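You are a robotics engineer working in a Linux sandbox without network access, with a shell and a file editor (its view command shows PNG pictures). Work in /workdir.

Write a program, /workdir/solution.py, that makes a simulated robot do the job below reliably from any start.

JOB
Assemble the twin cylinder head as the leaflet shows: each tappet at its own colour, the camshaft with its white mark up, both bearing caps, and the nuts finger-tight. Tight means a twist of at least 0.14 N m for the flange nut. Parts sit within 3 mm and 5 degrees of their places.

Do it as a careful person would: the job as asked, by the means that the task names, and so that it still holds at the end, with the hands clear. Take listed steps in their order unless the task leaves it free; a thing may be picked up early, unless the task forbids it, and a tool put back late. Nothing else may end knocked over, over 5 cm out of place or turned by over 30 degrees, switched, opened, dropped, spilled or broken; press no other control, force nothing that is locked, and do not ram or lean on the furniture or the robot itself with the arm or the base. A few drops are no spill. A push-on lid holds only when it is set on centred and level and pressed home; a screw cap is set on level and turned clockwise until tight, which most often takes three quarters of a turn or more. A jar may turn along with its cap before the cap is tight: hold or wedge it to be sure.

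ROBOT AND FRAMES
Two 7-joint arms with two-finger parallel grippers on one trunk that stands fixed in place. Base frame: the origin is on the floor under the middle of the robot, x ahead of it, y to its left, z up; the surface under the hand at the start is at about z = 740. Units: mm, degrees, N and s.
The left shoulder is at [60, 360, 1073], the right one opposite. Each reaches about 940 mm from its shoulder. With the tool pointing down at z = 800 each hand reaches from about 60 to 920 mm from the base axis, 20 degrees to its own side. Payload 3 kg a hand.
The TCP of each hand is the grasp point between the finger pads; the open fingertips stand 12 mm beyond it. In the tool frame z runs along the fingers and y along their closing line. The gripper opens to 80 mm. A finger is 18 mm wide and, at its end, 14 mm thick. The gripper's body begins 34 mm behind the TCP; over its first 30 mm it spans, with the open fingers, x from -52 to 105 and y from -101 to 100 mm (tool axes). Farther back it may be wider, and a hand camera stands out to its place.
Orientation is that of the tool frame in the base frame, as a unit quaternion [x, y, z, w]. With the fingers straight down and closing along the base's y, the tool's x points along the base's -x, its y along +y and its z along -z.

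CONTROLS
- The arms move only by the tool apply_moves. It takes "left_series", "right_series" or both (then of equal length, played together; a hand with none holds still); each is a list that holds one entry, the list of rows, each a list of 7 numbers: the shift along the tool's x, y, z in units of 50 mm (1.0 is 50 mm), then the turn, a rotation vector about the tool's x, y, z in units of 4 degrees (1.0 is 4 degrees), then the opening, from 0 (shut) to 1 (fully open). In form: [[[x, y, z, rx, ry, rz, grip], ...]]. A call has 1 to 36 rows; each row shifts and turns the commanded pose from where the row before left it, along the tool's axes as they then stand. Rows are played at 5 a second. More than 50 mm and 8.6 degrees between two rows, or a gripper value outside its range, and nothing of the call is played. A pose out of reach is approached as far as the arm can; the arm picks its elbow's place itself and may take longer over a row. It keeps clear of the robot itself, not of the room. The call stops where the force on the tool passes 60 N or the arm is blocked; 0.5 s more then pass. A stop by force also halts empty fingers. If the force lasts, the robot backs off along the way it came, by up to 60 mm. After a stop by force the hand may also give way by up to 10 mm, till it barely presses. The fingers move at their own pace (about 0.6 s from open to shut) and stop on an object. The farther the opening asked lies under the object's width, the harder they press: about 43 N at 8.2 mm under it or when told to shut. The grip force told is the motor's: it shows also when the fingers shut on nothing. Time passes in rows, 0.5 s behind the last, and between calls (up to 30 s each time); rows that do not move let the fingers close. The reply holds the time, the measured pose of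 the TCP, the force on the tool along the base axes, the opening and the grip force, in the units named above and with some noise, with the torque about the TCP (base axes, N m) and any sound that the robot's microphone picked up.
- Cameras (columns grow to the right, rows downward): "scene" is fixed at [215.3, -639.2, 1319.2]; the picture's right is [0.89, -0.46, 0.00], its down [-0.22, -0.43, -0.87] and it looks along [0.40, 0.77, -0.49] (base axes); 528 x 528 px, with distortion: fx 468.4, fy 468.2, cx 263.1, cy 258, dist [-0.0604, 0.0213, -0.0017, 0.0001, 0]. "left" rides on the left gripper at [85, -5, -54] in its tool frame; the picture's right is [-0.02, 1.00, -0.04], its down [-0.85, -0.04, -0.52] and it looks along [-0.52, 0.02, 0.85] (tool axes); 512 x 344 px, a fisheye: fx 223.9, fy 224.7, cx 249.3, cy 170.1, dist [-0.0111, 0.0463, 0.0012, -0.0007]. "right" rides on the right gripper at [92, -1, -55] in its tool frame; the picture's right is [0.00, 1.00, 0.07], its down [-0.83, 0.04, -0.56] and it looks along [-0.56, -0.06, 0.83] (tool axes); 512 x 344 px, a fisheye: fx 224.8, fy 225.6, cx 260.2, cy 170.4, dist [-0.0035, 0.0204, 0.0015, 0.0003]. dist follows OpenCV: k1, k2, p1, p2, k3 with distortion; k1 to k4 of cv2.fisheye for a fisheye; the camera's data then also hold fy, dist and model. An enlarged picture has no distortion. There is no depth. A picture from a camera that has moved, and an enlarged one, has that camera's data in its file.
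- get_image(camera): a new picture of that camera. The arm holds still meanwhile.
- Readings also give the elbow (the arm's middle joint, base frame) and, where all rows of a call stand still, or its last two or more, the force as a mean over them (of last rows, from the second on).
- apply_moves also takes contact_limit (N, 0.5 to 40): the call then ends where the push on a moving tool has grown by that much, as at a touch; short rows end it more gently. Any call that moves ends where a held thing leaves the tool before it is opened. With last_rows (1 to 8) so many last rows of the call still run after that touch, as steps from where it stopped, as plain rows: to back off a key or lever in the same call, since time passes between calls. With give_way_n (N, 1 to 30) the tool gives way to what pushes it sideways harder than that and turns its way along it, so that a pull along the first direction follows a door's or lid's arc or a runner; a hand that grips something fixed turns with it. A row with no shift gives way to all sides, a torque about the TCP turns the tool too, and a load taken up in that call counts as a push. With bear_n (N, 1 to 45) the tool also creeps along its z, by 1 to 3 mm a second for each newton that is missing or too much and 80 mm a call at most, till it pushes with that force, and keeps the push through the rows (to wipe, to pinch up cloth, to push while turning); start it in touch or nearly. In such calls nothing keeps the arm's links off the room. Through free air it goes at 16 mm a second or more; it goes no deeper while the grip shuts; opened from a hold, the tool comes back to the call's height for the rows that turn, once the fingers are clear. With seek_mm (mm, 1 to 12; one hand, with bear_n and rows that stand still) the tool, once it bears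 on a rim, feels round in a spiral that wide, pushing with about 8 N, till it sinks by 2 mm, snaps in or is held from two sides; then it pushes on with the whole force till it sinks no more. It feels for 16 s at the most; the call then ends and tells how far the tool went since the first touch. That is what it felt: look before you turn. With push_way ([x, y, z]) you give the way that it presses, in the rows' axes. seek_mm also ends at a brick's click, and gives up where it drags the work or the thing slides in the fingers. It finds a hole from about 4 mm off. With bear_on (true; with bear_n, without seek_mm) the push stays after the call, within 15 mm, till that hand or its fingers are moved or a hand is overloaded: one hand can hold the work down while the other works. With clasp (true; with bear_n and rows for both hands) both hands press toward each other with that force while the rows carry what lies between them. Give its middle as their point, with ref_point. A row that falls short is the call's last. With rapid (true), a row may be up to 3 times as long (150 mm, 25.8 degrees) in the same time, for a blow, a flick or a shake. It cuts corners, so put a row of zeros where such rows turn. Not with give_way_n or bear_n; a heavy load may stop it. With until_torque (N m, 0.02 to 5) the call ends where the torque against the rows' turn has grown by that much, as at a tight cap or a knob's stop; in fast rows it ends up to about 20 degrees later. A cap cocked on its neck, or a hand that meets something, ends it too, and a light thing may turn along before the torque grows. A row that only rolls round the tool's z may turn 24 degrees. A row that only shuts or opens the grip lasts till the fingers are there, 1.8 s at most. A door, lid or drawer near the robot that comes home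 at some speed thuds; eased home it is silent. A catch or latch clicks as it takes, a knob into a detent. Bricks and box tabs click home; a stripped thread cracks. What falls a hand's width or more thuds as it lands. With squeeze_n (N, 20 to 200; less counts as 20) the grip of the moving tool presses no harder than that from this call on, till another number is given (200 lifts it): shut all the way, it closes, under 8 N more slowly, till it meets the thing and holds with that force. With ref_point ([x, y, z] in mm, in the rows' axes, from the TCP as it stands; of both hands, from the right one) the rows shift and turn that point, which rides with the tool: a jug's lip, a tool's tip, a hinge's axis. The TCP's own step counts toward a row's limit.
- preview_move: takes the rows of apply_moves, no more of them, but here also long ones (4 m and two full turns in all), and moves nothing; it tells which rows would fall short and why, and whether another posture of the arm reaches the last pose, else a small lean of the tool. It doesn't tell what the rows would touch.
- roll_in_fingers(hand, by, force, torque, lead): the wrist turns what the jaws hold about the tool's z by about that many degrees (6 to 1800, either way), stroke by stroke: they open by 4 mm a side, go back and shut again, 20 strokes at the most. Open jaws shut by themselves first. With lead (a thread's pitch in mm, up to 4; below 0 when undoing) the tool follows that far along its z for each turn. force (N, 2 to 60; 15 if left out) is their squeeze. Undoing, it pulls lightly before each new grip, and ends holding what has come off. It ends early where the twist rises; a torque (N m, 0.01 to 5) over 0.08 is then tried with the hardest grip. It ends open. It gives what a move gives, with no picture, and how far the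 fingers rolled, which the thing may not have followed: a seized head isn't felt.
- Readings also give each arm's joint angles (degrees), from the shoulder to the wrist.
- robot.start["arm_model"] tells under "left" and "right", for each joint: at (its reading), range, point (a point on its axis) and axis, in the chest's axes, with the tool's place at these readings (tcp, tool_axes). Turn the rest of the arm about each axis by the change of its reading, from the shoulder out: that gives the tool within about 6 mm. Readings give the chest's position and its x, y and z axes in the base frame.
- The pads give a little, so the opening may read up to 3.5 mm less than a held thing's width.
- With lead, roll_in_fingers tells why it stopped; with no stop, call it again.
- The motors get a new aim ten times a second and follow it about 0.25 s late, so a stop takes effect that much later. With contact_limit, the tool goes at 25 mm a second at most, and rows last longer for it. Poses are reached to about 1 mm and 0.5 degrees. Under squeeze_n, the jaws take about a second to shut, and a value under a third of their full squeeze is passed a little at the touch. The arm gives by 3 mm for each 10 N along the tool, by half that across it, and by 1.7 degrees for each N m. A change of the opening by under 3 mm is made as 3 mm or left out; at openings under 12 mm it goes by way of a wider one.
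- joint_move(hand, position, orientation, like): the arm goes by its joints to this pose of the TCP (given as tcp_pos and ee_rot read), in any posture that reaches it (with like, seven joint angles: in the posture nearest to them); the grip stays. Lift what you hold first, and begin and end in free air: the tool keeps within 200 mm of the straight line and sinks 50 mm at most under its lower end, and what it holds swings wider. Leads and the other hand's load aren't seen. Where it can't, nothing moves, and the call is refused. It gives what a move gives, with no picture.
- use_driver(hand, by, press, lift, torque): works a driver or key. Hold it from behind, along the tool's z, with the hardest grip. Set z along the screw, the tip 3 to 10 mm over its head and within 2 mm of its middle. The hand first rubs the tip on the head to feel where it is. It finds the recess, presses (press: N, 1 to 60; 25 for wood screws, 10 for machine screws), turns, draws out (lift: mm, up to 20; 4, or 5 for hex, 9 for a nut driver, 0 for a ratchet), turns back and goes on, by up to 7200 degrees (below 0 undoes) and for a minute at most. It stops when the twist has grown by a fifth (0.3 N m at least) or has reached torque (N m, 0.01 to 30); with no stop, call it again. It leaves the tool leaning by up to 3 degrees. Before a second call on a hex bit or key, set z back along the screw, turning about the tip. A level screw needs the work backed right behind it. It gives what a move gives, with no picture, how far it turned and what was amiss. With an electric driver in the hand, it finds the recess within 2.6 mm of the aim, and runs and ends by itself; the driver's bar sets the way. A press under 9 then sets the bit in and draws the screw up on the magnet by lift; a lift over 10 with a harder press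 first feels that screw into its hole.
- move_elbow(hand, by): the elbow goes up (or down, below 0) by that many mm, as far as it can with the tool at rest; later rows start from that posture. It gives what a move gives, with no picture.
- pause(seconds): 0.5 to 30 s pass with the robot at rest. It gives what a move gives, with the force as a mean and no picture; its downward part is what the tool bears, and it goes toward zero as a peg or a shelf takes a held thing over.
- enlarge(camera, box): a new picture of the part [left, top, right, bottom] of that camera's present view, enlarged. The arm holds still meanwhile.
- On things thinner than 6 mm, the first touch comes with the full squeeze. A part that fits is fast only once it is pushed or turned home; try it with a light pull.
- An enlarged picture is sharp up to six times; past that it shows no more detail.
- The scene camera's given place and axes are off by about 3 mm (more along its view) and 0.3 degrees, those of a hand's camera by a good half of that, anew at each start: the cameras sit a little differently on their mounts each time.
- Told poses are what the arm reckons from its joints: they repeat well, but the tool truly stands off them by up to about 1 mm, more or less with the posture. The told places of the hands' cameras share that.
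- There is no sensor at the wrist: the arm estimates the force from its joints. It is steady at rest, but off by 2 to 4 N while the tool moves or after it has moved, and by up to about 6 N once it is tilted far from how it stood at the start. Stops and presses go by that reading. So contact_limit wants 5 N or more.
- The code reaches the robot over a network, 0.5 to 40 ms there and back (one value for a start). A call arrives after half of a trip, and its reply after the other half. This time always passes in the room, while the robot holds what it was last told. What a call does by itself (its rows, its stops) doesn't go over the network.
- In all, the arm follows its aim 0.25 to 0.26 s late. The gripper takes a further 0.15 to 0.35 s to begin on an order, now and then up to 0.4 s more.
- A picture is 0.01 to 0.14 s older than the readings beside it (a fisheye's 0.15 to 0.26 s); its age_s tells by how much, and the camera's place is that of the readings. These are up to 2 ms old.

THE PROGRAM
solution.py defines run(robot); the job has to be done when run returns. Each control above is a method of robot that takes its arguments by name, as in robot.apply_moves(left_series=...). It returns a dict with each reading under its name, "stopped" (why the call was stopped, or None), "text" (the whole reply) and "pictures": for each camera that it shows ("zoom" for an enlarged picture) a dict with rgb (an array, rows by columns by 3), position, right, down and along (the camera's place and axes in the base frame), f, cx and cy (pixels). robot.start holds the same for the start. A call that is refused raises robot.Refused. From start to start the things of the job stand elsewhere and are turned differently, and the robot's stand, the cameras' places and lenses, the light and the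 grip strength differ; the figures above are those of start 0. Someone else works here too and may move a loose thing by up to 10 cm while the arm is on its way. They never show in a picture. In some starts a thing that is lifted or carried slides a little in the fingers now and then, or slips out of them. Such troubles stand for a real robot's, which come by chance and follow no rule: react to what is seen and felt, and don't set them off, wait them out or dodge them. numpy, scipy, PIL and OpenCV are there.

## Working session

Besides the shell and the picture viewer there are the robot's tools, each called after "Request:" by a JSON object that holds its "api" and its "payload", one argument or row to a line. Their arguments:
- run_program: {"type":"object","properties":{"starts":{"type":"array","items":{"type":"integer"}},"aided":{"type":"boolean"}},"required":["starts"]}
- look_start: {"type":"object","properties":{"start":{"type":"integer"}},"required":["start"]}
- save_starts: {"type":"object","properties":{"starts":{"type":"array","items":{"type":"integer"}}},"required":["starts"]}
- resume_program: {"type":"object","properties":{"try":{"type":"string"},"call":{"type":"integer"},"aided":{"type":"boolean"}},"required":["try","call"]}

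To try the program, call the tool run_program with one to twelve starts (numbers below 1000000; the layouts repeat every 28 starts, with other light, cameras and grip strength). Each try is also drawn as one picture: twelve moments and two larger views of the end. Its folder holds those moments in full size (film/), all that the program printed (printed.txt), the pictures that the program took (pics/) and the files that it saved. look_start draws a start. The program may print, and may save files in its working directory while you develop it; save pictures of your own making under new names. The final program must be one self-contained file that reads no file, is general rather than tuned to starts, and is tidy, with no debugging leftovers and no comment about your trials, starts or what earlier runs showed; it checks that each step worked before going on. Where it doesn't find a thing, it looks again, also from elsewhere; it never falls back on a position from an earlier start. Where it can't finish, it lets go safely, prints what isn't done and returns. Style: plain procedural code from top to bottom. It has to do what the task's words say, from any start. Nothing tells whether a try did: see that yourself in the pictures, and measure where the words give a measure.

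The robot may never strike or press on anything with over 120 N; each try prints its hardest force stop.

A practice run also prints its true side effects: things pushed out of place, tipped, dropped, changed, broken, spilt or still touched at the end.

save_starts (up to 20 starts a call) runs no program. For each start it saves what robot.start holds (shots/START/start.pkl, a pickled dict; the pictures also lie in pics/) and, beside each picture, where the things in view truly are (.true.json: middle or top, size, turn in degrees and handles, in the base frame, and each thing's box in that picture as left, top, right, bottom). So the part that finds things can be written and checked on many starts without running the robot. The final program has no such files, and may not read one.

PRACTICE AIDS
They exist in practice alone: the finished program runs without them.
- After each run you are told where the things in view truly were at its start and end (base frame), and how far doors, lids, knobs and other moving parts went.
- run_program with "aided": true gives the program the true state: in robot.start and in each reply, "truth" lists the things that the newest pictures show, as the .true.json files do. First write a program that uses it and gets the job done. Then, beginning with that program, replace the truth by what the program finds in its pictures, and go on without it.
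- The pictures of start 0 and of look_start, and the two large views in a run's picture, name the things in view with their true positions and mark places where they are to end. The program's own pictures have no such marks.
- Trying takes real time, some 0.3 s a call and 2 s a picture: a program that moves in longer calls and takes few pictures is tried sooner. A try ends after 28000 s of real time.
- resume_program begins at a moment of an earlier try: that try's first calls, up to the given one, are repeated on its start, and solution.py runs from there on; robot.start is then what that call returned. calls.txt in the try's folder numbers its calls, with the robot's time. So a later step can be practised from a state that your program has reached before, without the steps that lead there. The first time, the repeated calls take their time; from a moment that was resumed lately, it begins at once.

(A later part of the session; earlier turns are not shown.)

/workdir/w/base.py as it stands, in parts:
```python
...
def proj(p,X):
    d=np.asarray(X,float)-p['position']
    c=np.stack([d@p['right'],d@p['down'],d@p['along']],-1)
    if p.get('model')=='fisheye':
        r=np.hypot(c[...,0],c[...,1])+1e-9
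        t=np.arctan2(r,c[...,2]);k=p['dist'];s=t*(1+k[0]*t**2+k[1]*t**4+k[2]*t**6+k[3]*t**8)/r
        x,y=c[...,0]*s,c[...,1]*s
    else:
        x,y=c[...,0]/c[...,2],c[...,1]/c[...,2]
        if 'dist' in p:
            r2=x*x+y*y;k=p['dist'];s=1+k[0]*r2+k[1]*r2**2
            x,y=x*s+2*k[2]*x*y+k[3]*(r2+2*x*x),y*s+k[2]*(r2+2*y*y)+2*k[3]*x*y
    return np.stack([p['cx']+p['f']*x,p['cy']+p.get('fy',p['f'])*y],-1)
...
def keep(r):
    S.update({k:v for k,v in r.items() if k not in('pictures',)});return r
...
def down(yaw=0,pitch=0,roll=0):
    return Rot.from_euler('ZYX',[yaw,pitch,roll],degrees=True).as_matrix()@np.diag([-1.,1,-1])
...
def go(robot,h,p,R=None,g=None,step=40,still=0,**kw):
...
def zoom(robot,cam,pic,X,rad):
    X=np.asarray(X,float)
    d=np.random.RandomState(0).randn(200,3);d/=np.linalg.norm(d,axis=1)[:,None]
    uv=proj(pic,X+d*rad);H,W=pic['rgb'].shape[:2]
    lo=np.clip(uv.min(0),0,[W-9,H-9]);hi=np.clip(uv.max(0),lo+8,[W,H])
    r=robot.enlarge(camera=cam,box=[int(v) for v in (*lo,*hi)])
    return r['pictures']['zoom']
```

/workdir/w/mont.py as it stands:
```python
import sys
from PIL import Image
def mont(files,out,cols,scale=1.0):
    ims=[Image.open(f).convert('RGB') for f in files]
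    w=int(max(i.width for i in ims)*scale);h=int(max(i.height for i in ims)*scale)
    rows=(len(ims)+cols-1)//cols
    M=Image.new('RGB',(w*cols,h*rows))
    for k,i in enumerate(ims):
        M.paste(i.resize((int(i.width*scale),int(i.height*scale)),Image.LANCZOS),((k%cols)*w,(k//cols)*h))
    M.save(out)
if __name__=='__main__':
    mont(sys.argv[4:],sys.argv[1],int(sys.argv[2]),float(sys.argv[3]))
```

View /workdir/w/m.png

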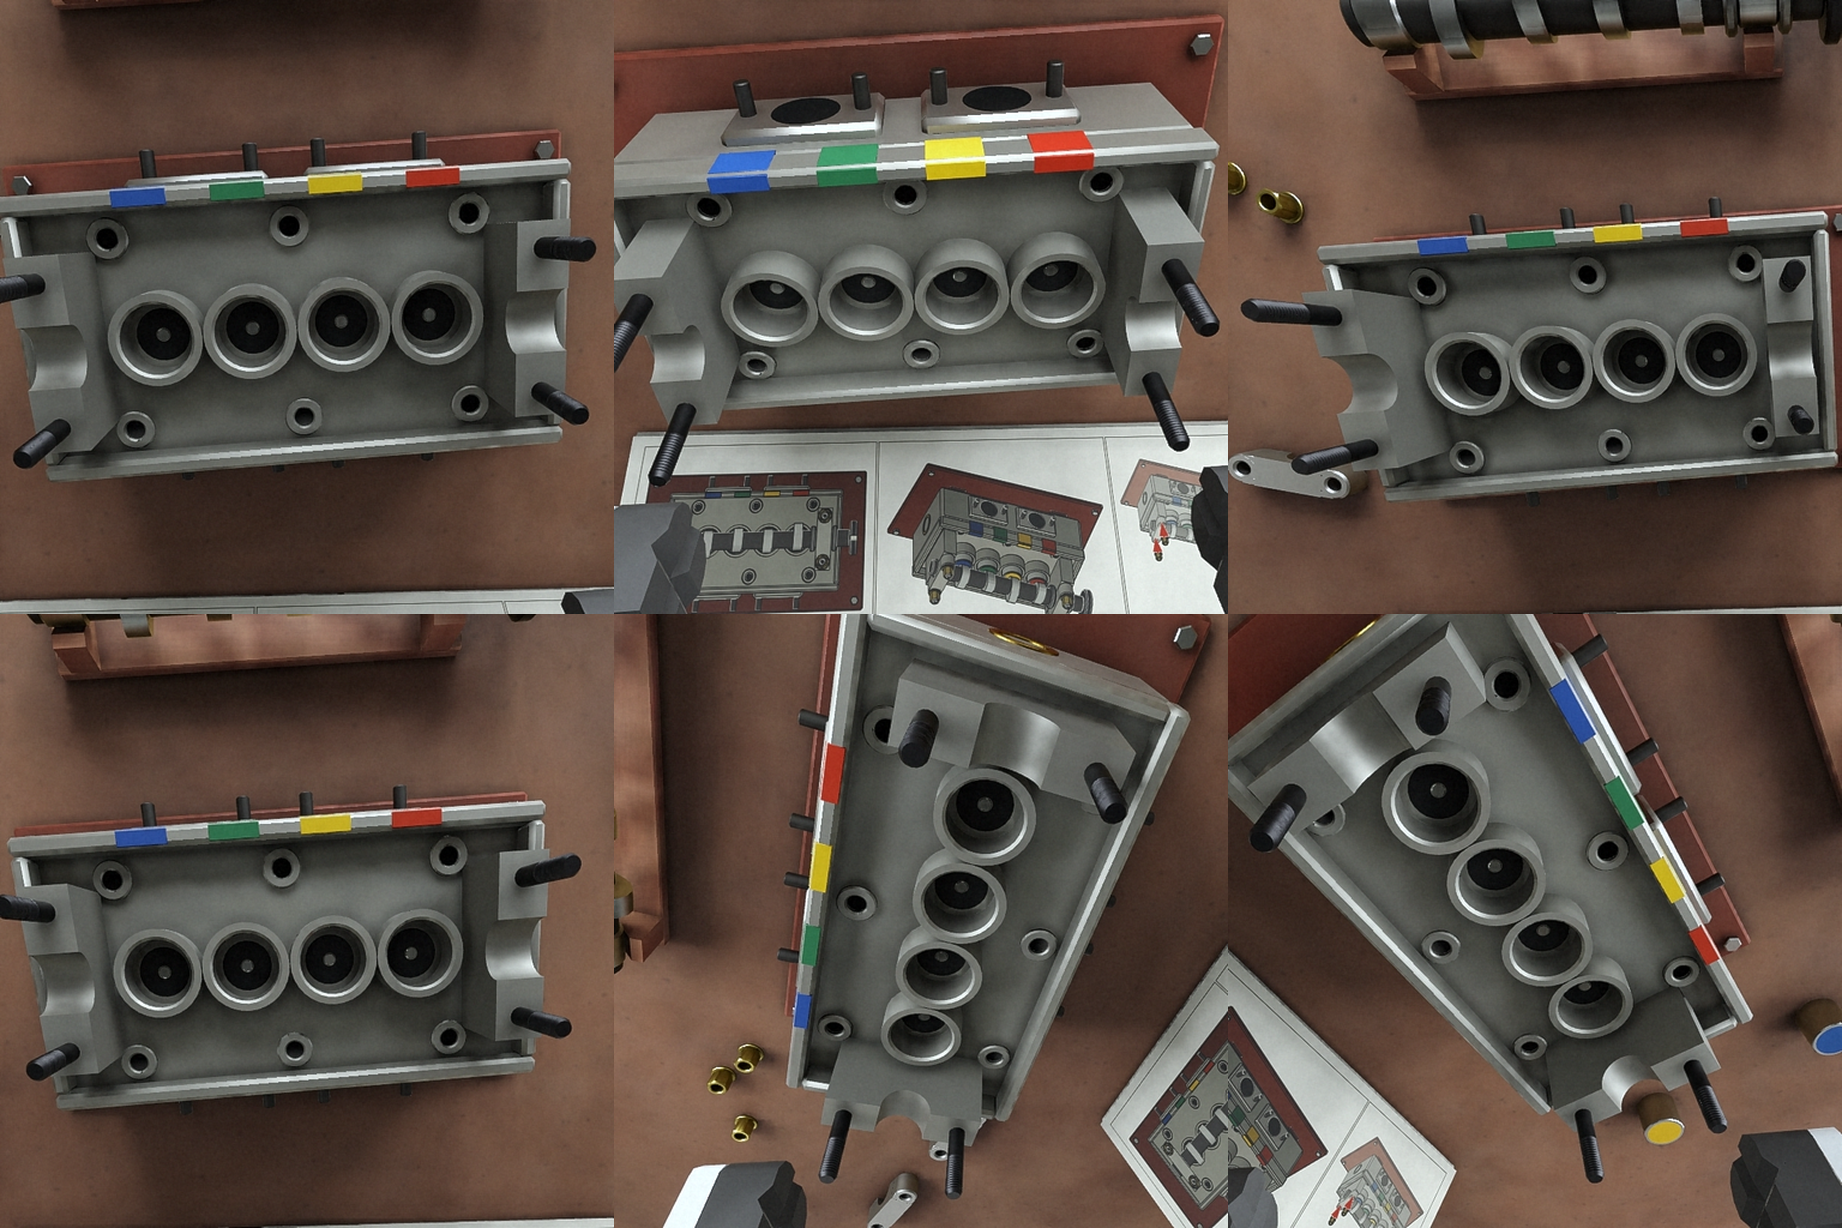

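View /workdir/w/m2.png

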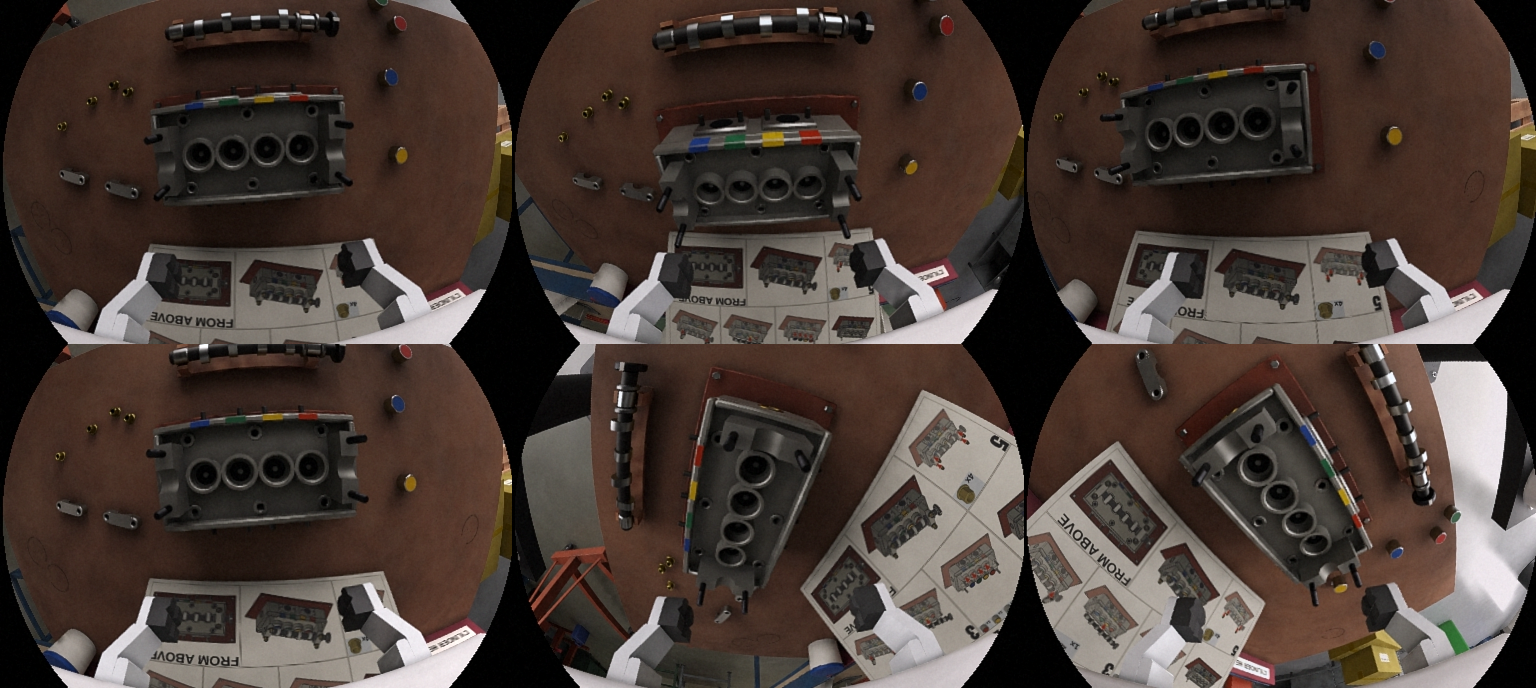

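```bash
cd /workdir; cat > w/dev.py <<'E'
import json,glob,numpy as np,cv2,sys
sys.path.insert(0,'/workdir/w')
from PIL import Image
from base import proj,Rot
np.set_printoptions(precision=2,suppress=True,linewidth=170)
def load(f):
    f=f.replace('.png','')
    p=json.load(open(f+'.json'))
    for k in('position','right','down','along','dist'):
        if k in p:p[k]=np.array(p[k],float)
    p['rgb']=np.array(Image.open(f+'.png').convert('RGB'));p['file']=f
    return p
def loads(pat): return [load(f) for f in sorted(glob.glob(pat))]
def ray(p,uv):
    uv=np.asarray(uv,float)
    x=(uv[...,0]-p['cx'])/p['f'];y=(uv[...,1]-p['cy'])/p.get('fy',p['f'])
    d=x[...,None]*p['right']+y[...,None]*p['down']+p['along']
    return d/np.linalg.norm(d,axis=-1,keepdims=True)
def tri(obs):
    A=np.zeros((3,3));b=np.zeros(3)
    for p,uv in obs:
        d=ray(p,uv);M=np.eye(3)-np.outer(d,d);A+=M;b+=M@p['position']
    X=np.linalg.solve(A,b)
    return X,np.array([np.linalg.norm(proj(p,X)-uv) for p,uv in obs])
def rect(p,o,ex,ey,xr,yr,res):
    xs=np.arange(xr[0],xr[1],res);ys=np.arange(yr[0],yr[1],res)
    X=np.asarray(o)+xs[None,:,None]*np.asarray(ex)+ys[:,None,None]*np.asarray(ey)
    uv=proj(p,X).astype(np.float32)
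    return cv2.remap(p['rgb'],uv[...,0],uv[...,1],cv2.INTER_CUBIC)
def grid(im,xr,yr,res,st=10):
    im=im.copy();o=im.copy()
    for x in np.arange(np.ceil(xr[0]/st)*st,xr[1],st):
        u=int(round((x-xr[0])/res));cv2.line(o,(u,0),(u,im.shape[0]),(0,255,255),1);cv2.putText(im,'%d'%x,(u+1,10),0,.35,(255,255,0));cv2.putText(o,'%d'%x,(u+1,10),0,.35,(255,255,0))
    for y in np.arange(np.ceil(yr[0]/st)*st,yr[1],st):
        v=int(round((y-yr[0])/res));cv2.line(o,(0,v),(im.shape[1],v),(0,255,255),1);cv2.putText(im,'%d'%y,(0,v-1),0,.35,(255,255,0));cv2.putText(o,'%d'%y,(0,v-1),0,.35,(255,255,0))
    return cv2.addWeighted(im,.75,o,.25,0)
def tile(ims,cols,out,scale=1):
    ims=[np.dstack([i]*3) if i.ndim==2 else i for i in ims]
    if scale!=1: ims=[cv2.resize(i,None,fx=scale,fy=scale,interpolation=cv2.INTER_AREA if scale<1 else cv2.INTER_CUBIC) for i in ims]
    h=max(i.shape[0] for i in ims);w=max(i.shape[1] for i in ims)
    M=np.zeros((h*((len(ims)+cols-1)//cols),w*cols,3),np.uint8)
    for k,i in enumerate(ims): M[k//cols*h:k//cols*h+i.shape[0],k%cols*w:k%cols*w+i.shape[1]]=i
    Image.fromarray(M).save(out)
E
cat > w/t1.py <<'E'
from dev import *
P=loads('runs/006_start1/pics/*zoom.png')
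def o(*pts):
    r=[]
    for u,v in pts:
        k=int(u//614)+3*int(v//614);r.append((P[k],(np.array([u%614,v%614])+.5)/1.2-.5))
    return tri(r)
F=dict(
studRFtop=o((588,249),(1210,326),(1795,272),(573,865),(913,752)),
studRBtop=o((581,413),(1180,442),(1803,424),(564,1027),(1112,810)),
studBBtop=o((24,458),(658,478),(1301,465),(37,1070),(954,1190),(1265,838)),
studBFtop=o((1250,307),(828,1175),(1434,716)),
studRFbase=o((545,247),(1175,272),(527,874),(922,722)),
studRBbase=o((543,395),(1154,383),(522,1019),(1099,778)),
studBBbase=o((58,432),(685,412),(1367,449),(68,1055),(955,1134)),
boreB=o((154,340),(769,301),(1467,375),(154,970),(921,1036),(1432,806)),
boreG=o((249,333),(866,294),(1551,368),(244,966),(937,974),(1491,881)),
boreY=o((343,325),(961,288),(1634,362),(333,962),(959,904),(1541,951)),
boreR=o((437,317),(1057,282),(1716,356),(421,956),(985,817),(1588,1007)),
stemB=o((163,337),(778,290),(1483,374),(165,972),(1438,790)),
stemR=o((429,315),(1050,270),(1719,354),(411,953),(985,803)),
h1=o((107,238),(709,209),(1426,286),(112,879),(834,1027),(1505,684)),
h2=o((288,226),(904,196),(1586,274),(281,867),(856,903),(1607,850)),
h3=o((468,213),(1101,183),(1746,263),(449,856)),
h4=o((134,430),(757,364),(1465,457),(138,1061)),
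h5=o((303,416),(921,354),(1613,445),(295,1048),(1038,945),(1440,947)),
h6=o((469,403),(1085,343),(1759,433),(448,1037),(1529,1046)),
yelInnerB=o((310,194),(926,181),(1594,242),(301,834)),
yelInnerR=o((362,190),(986,177),(1642,239),(350,831)),
redInnerR=o((459,183),(1094,168),(1728,233),(441,824)),
bluInnerB=o((110,207),(708,194),(1419,255),(116,847)),
bolt=o((545,149),(1202,44),(1185,637)),
)
for k,(X,e) in F.items(): print(k,X,e)
c=np.mean([F['bore'+k][0] for k in 'BGYR'],0);d=F['boreB'][0]-F['boreR'][0];a=np.arctan2(d[1],d[0]);print(c,np.degrees(a))
R=Rot.from_euler('z',a).as_matrix();c[2]=732
for k,(X,e) in F.items(): print(k,(X-c)@R)
E
python3 w/t1.py
```

```text
studRFtop [645.23 222.35 885.14] [2.2  2.76 2.48 2.31 2.12]
studRBtop [699.73 232.56 885.06] [2.19 2.79 2.43 2.49 1.21]
studBBtop [736.61  44.8  883.31] [0.94 0.36 6.21 2.52 1.79 3.21]
studBFtop [680.69  33.23 883.85] [4.91 3.66 3.62]
studRFbase [644.79 221.91 854.86] [0.76 0.61 1.29 0.62]
studRBbase [701.23 232.93 854.22] [0.61 2.04 0.99 2.6 ]
studBBbase [736.99  44.78 852.8 ] [1.74 1.85 2.7  1.76 1.38]
boreB [702.1   72.94 823.59] [1.48 5.53 3.41 2.86 1.49 3.85]
boreG [694.62 112.73 822.39] [1.77 4.99 3.11 1.74 1.59 2.84]
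boreY [687.27 152.94 823.34] [1.2  6.03 2.43 2.64 2.48 3.96]
boreR [679.37 193.15 823.34] [1.69 5.39 2.8  3.44 2.73 1.69]
stemB [702.32  74.22 811.38] [1.95 1.75 3.34 2.42 3.1 ]
stemR [679.29 192.81 810.75] [0.62 1.13 1.2  1.25 1.13]
h1 [662.85  48.22 812.67] [0.67 1.64 2.76 2.02 0.77 2.7 ]
h2 [648.15 124.85 812.71] [0.72 0.68 2.25 1.97 1.39 1.86]
h3 [633.44 202.07 813.76] [0.12 0.8  0.72 1.49]
h4 [747.33  64.46 813.03] [1.35 2.32 2.68 1.4 ]
h5 [732.86 141.3  812.27] [0.45 0.63 2.13 2.37 1.06 1.25]
h6 [718.14 218.27 811.9 ] [0.54 0.25 1.15 1.53 1.01]
yelInnerB [634.84 132.2  825.74] [1.32 1.46 1.89 1.39]
yelInnerR [630.75 153.59 825.14] [0.33 1.09 1.37 1.07]
redInnerR [622.89 193.06 824.29] [0.35 1.36 1.57 1.1 ]
bluInnerB [649.91  52.91 824.8 ] [0.16 1.23 1.93 2.17]
bolt [626.39 237.95 845.14] [ 56.21 146.3  247.98]
[690.84 132.94 823.17] -79.29121325840981
studRFtop [-96.33 -28.21 153.14]
studRBtop [-96.23  27.25 153.06]
studBBtop [ 95.11  28.6  151.31]
studBFtop [ 96.09 -28.5  151.85]
studRFbase [-95.98 -28.71 122.86]
studRBbase [-96.32  28.79 122.22]
studBBbase [ 95.2   28.97 120.8 ]
boreB [61.05 -0.08 91.59]
boreG [20.56 -0.04 90.39]
boreY [-20.32   0.21  91.34]
boreR [-61.29  -0.08  91.34]
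stemB [59.83  0.37 79.38]
stemR [-60.98  -0.22  78.75]
h1 [ 78.04 -43.25  80.67]
h2 [  0.02 -43.45  80.71]
h3 [-78.59 -43.56  81.76]
h4 [77.78 42.78 81.03]
h5 [-0.4  42.84 80.27]
h6 [-78.76  42.68  79.9 ]
yelInnerB [ -9.68 -55.17  93.74]
yelInnerR [-31.46 -55.2   93.14]
redInnerR [-71.69 -55.59  92.29]
bluInnerB [ 71.04 -55.09  92.8 ]
bolt [-115.16  -43.81  113.14]
```

```bash
cd /workdir; cat w/base.py > solution.py; cat >> solution.py <<'E'
def look(robot,h,X,rad):
    pic=robot.get_image(camera=h)['pictures'][h]
    return zoom(robot,h,pic,X,rad)
def run(robot):
    keep(robot.start)
    T=robot.start['truth'];sc=robot.start['pictures']['scene']
    go(robot,'right',[450,-400,950],down(-13),g=30,still=3)
    zoom(robot,'scene',sc,[430,-400,1000],90)
    zoom(robot,'scene',sc,[450,-400,965],35)
    go(robot,'right',[450,-400,950],down(77),g=30,still=3)
    zoom(robot,'scene',sc,[450,-400,1000],110)
    zoom(robot,'scene',sc,[450,-400,965],45)
    # parts
    for X,rad in (([687,-242,739],16),([783,-209,741],46)):
        X=np.array(X,float)
        for yaw,pitch,off in ((0,0,[0,0,45]),(80,0,[0,0,45]),(0,20,[85,0,60]),(-70,0,[0,0,45])):
            if pitch and X[0]>750: pitch=0
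            go(robot,'right',X+off,down(yaw,pitch),g=80,still=3)
            look(robot,'right',X,rad)
    go(robot,'right',[500,-400,1000],down())
    C=np.array([512,112,765.]);ax=np.array([np.cos(np.radians(-79.2)),np.sin(np.radians(-79.2)),0]);ay=np.cross([0,0,1],ax)
    for a in (-90,-30,30,90):
        for off,pitch in ((ay*85+[0,0,130],0),(ay*0+[0,0,60],0)):
            go(robot,'left',C+ax*a+off,down(10.8,pitch),still=3)
            look(robot,'left',C+ax*a,45)
    go(robot,'left',C-ax*120+[0,0,70],down(-79),still=3)
    look(robot,'left',C-ax*80,55)
    go(robot,'left',C+[0,0,170],down(10))
    go(robot,'left',C+ax*120+[0,0,70],down(101),still=3)
    look(robot,'left',C+ax*50,55)
E
```

```text
(no output)
```

Request:
{"api": "run_program", "payload": {
  "starts": [1],
  "aided": true
}}

```text
start 1: the program ran to its end; ended at 59 s after 62 calls; force stops 0; side effects: none; picture: runs/007_start1/film.png
truly, at the start (base frame, mm): red tappet middle [436.0, 366.0, 745.0], turned 84.0 degrees; yellow tappet middle [673.0, 397.0, 745.0], turned -89.0 degrees; green tappet middle [400.0, 323.0, 745.0], turned -118.0 degrees; blue tappet middle [545.0, 350.0, 745.0], turned 39.0 degrees; camshaft middle [512.0, 112.0, 765.0], turned -79.0 degrees; bearing cap middle [792.0, -85.0, 741.0], turned 174.0 degrees; bearing cap middle [783.0, -209.0, 741.0], turned 175.0 degrees; flange nut middle [612.0, -113.0, 739.0], turned 25.0 degrees; flange nut middle [640.0, -161.0, 739.0], turned -3.0 degrees; flange nut middle [625.0, -81.0, 739.0], turned 162.0 degrees; flange nut middle [687.0, -242.0, 739.0], turned -168.0 degrees
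truly, at the end (base frame, mm): red tappet middle [436.0, 366.0, 745.0], turned 84.0 degrees; green tappet middle [400.0, 323.0, 745.0], turned -118.0 degrees; blue tappet middle [545.0, 350.0, 745.0], turned 39.0 degrees; camshaft middle [512.0, 112.0, 765.0], turned -79.0 degrees; bearing cap middle [792.0, -85.0, 741.0], turned 174.0 degrees; bearing cap middle [783.0, -209.0, 741.0], turned 175.0 degrees; flange nut middle [612.0, -113.0, 739.0], turned 25.0 degrees; flange nut middle [640.0, -161.0, 739.0], turned -3.0 degrees; flange nut middle [625.0, -81.0, 739.0], turned 162.0 degrees; flange nut middle [687.0, -242.0, 739.0], turned -168.0 degrees
2 -0.07] F [0.3, -0.7, 0.0] gap 29.5 0.1 stop None
t=9.2 right to [ 687. -242.  784.] err [-0.1  0.7 -0.1] rot [0.34 0.23 0.  ] F [-0.4, 0.4, -1.7] gap 79.9 0.0 stop None
t=12.6 right to [ 687. -242.  784.] err [ 0.7 -1.1  0. ] rot [-0.12 -0.4   0.02] F [0.9, -0.2, 0.9] gap 79.9 0.1 stop None
t=15.9 right to [ 772. -242.  799.] err [-0.4  0.9 -0.1] rot [-0.23  0.17  0.04] F [0.3, 0.8, -1.0] gap 79.9 0.0 stop None
t=19.0 right to [ 687. -242.  784.] err [ 0.5 -0.5  0.7] rot [ 0.07  0.09 -0.05] F [-0.5, 1.9, 0.0] gap 79.9 0.1 stop None
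t=21.9 right to [ 783. -209.  786.] err [-0.3 -0.4 -0.1] rot [0.34 0.11 0.  ] F [-1.7, -0.5, -1.4] gap 79.9 0.1 stop None
t=25.3 right to [ 783. -209.  786.] err [-0.6  0.3 -0.2] rot [-0.25 -0.06  0.02] F [-0.8, 0.7, -0.8] gap 79.9 0.0 stop None
t=27.8 right to [ 868. -209.  801.] err [-17.6  -0.4  -2.2] rot [-0.23 -0.11 14.48] F [-1.0, 0.1, -1.1] gap 79.9 0.1 stop None
t=31.1 right to [ 783. -209.  786.] err [ 0.1  0.2 -0.1] rot [ 0.25 -0.04  0.11] F [0.9, -1.0, 1.1] gap 79.9 0.0 stop None
t=33.9 right to [ 500. -400. 1000.] err [-0.7  1.  -0.4] rot [-0.11  0.    0.23] F [2.5, 0.6, -1.3] gap 79.9 0.1 stop None
t=36.2 left to [578.6 216.3 895. ] err [ 0.2 -0.5  0.2] rot [ 0.14 -0.22 -0.02] F [0.0, -0.4, -0.8] gap 79.9 0.1 stop None
t=37.9 left to [495.1 200.4 825. ] err [-0.9  0.2  0.4] rot [-0.15  0.33 -0.02] F [0.8, -0.7, -0.5] gap 79.9 0.1 stop None
t=39.9 left to [589.9 157.4 895. ] err [0.1 0.3 0.1] rot [-0.33 -0.15 -0.02] F [-0.1, -0.2, -0.9] gap 79.9 0.0 stop None
t=41.6 left to [506.4 141.5 825. ] err [ 0.1  0.5 -0.2] rot [ 0.25 -0.21 -0.02] F [-0.9, -0.4, 0.1] gap 79.9 0.0 stop None
t=43.5 left to [601.1  98.5 895. ] err [ 0.4 -0.9 -0.2] rot [ 0.33  0.15 -0.02] F [-0.1, -0.6, -1.0] gap 79.9 0.0 stop None
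t=45.3 left to [517.6  82.5 825. ] err [-0.3 -0.   0. ] rot [-0.22 -0.14 -0.02] F [1.2, 0.3, -0.5] gap 79.9 0.1 stop None
t=47.2 left to [612.4  39.5 895. ] err [0.1 0.7 0. ] rot [-0.23 -0.02 -0.02] F [0.4, -0.4, -0.6] gap 79.9 0.0 stop None
t=48.9 left to [528.9  23.6 825. ] err [0.5 0.  0. ] rot [ 0.24 -0.09 -0.02] F [0.0, -1.9, -0.2] gap 79.9 0.1 stop None
t=52.5 left to [489.5 229.9 835. ] err [-0.6  0.1 -0.1] rot [0.06 0.25 0.12] F [0.0, -0.5, -1.1] gap 79.9 0.0 stop None
t=55.4 left to [512. 112. 935.] err [ 0.4 -0.2  0.2] rot [ 0.12 -0.1   0.33] F [-0.3, -0.8, -0.6] gap 79.9 0.1 stop None
t=58.9 left to [534.5  -5.9 835. ] err [-1.  -0.3  0.6] rot [ 0.    0.   -0.29] F [-0.1, -0.3, -0.6] gap 79.9 0.1 stop None
```

```bash
cd /workdir; Z=$(ls runs/007_start1/pics/*zoom.png); python3 w/mont.py w/m.png 4 0.9 $(echo $Z | cut -d' ' -f1-12);  python3 w/mont.py w/m2.png 4 .9 $(echo $Z | cut -d' ' -f13-22)
```

```text
(no output)
```

View /workdir/w/m.png

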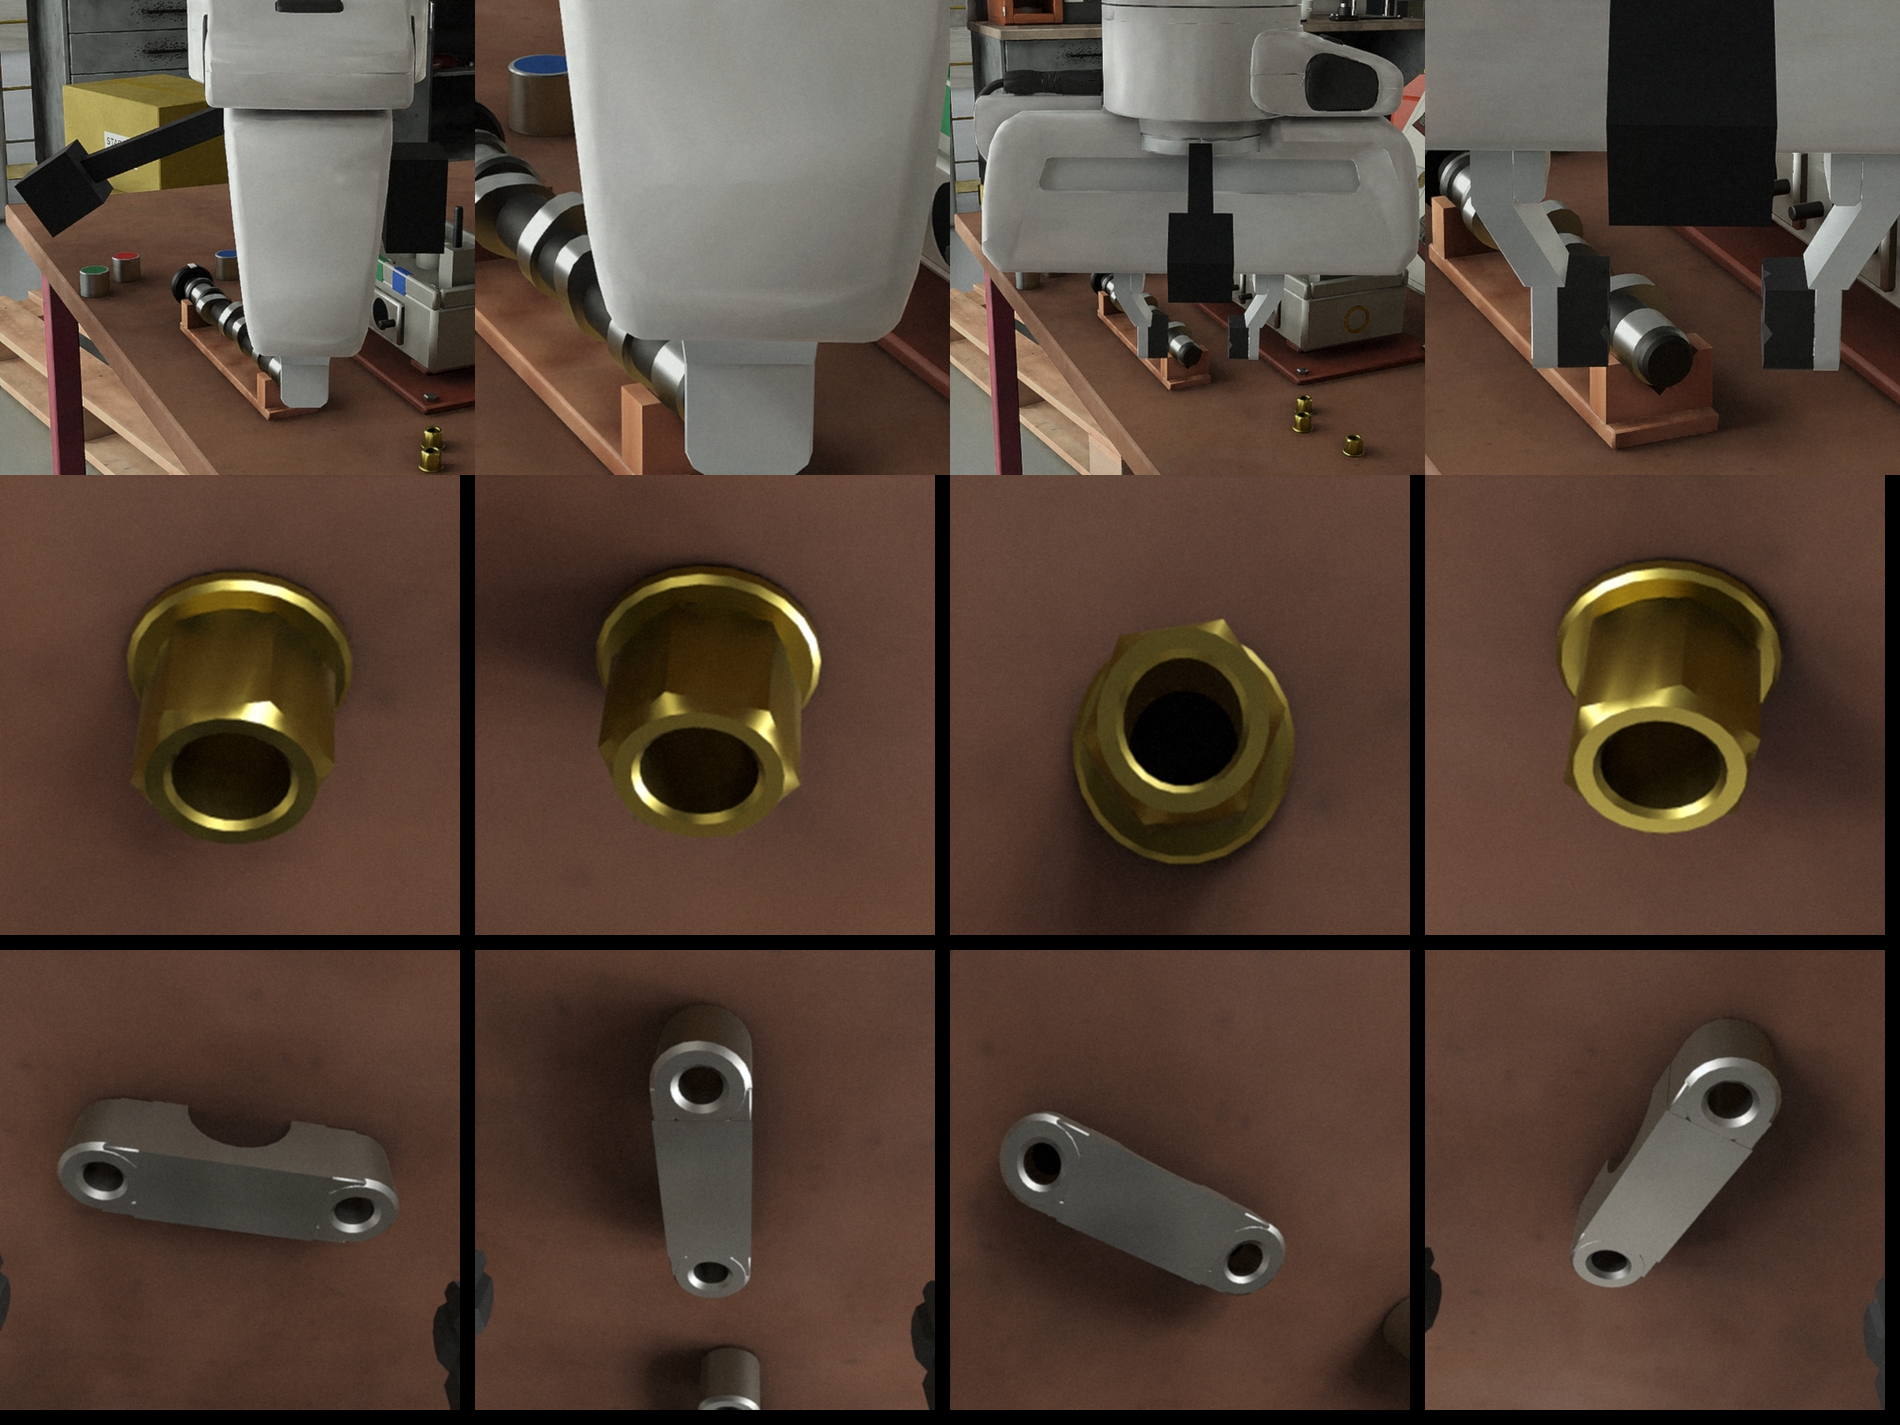

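View /workdir/w/m2.png

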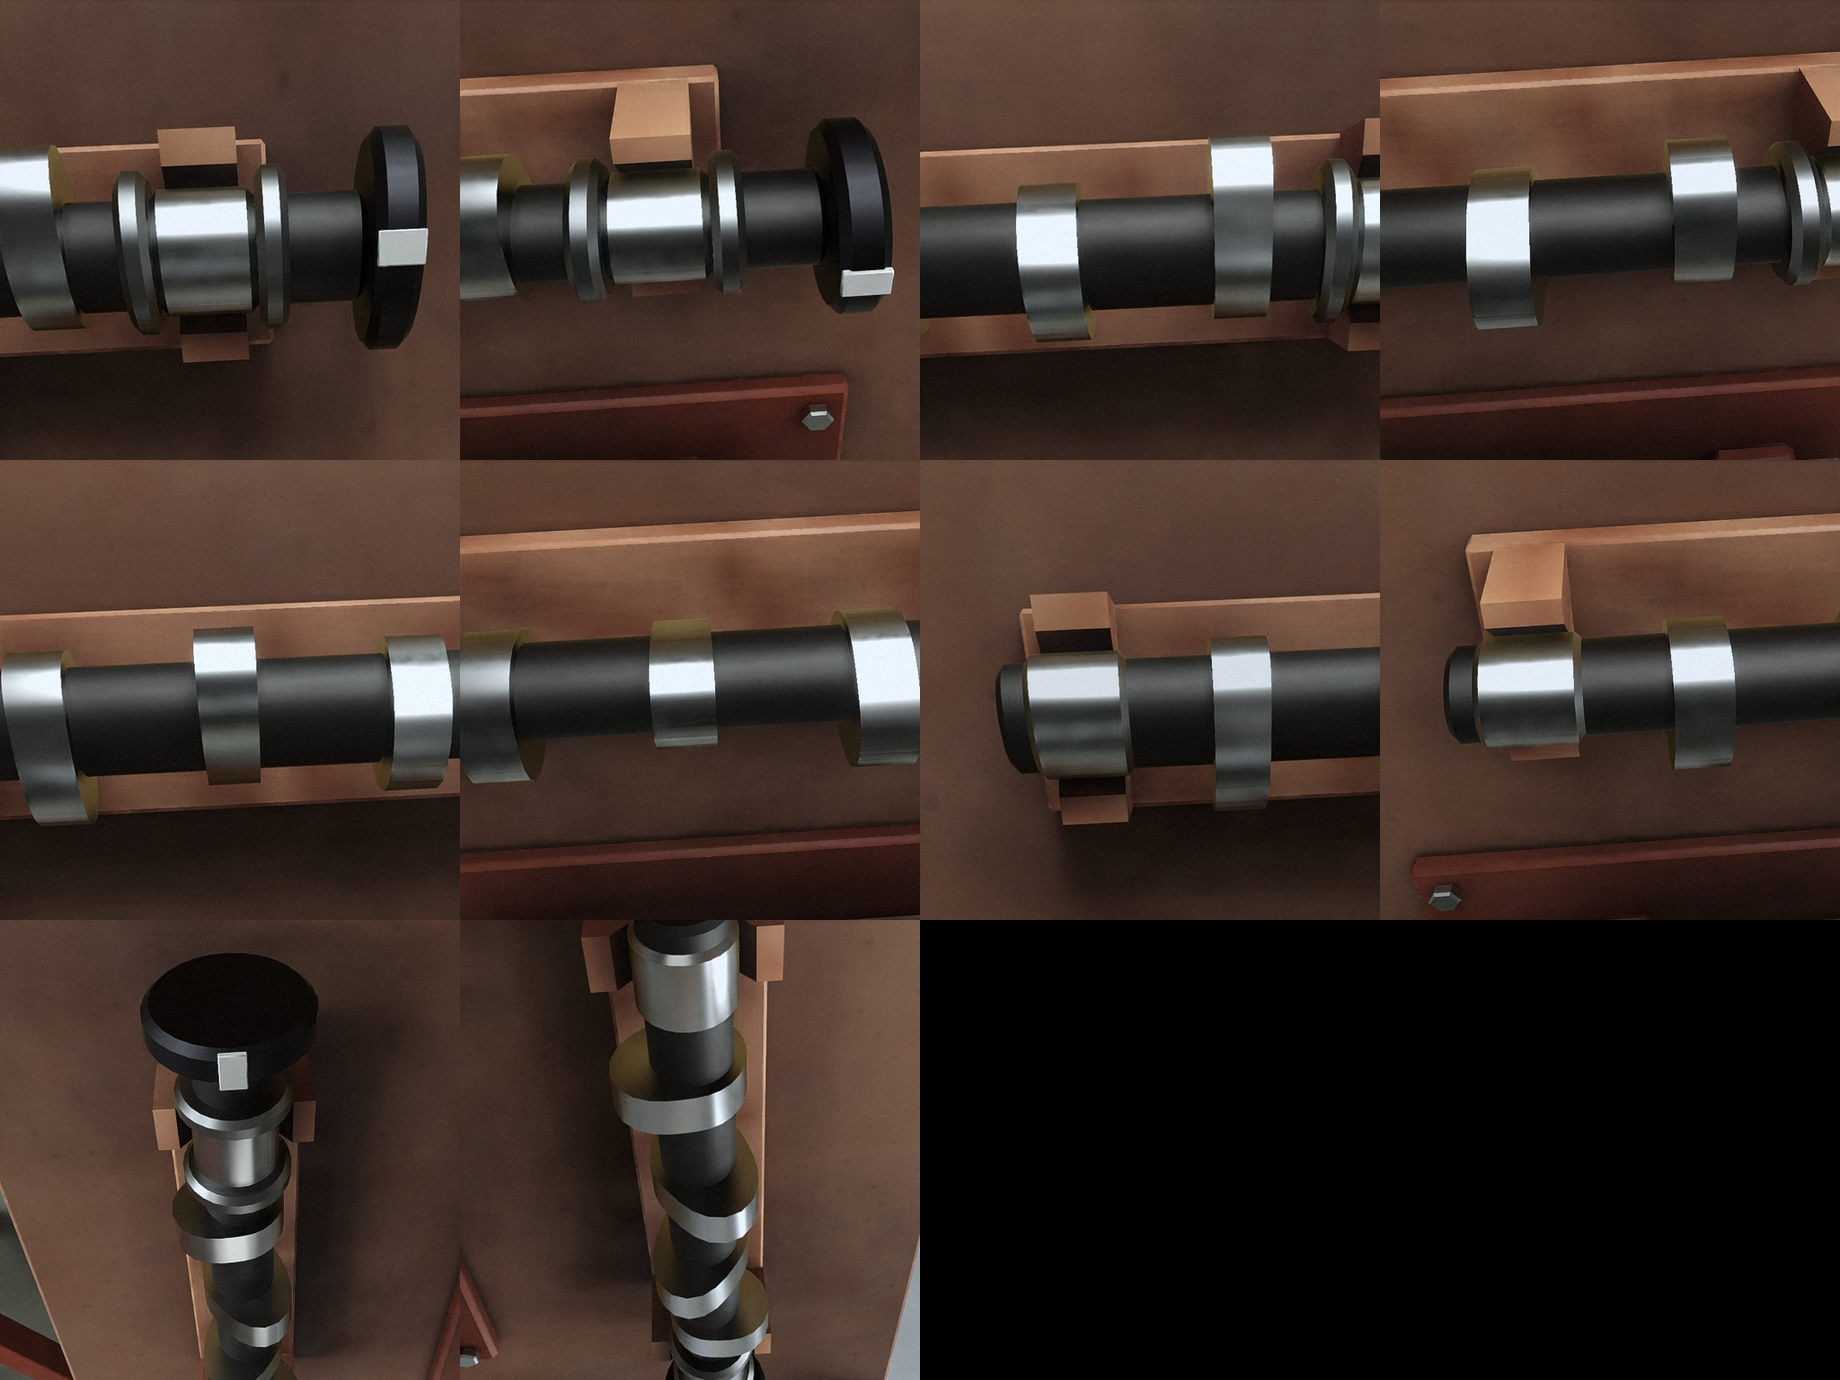

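```bash
cd /workdir; cat > w/t2.py <<'E'
from dev import *
P=loads('runs/007_start1/pics/*zoom.png')
C=np.array([512,112,765.]);ax=np.array([np.cos(np.radians(-79.2)),np.sin(np.radians(-79.2)),0]);ay=np.cross([0,0,1],ax);az=np.array([0,0,1.])
ims=[]
for k,a in ((12,-90),(14,-30),(16,30),(18,90)):
    xr,yr=(a-40,a+40),(-27,27)
    print((P[k]['position']-C)@np.array([ax,ay,az]).T)
    ims.append(grid(rect(P[k],C+az*0,ax,ay,xr,yr,.1),xr,yr,.1,5))
tile(ims,2,'w/m.png')
def o(*pts):
    r=[]
    for u,v in pts:
        k=int(u//460)+4*int(v//460);r.append((P[12+k],(np.array([u%460,v%460])+.5)/.9-.5))
    X,e=tri(r);return (X-C)@np.array([ax,ay,az]).T,e
print('mark',o((378,230),(842,274),(219,1089)),o((426,228),(893,272),(217,1056)),o((381,266),(842,297),(247,1088)),o((426,263),(892,294),(246,1056)))
print('vblock',o((157,129),(610,139)),o((235,126),(689,135)),o((161,166),(613,164)),o((184,362),(633,296)))
print('base',o((265,139),(717,67)))
E
python3 w/t2.py
```

```text
[-90.72  -5.4  179.6 ]
[-31.55  -4.77 179.5 ]
[ 30.21  -4.95 179.5 ]
[ 88.18  -4.71 179.4 ]
mark (array([-117.23,   -3.75,   22.81]), array([8.34, 0.45, 6.53])) (array([-126.75,   -3.72,   23.07]), array([8.39, 0.22, 6.89])) (array([-117.75,    2.2 ,   23.24]), array([7.73, 2.01, 6.83])) (array([-127.05,    2.07,   23.51]), array([7.65, 1.97, 7.9 ]))
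vblock (array([-74.47, -23.87,   2.27]), array([0.18, 0.23])) (array([-90.22, -23.82,   2.42]), array([1.54, 1.63])) (array([-74.37, -17.85,   2.14]), array([0.47, 0.51])) (array([-74.48,  19.91,   1.65]), array([0.77, 0.8 ]))
base (array([-97.29, -24.16, -26.51]), array([1.03, 1.09]))
```

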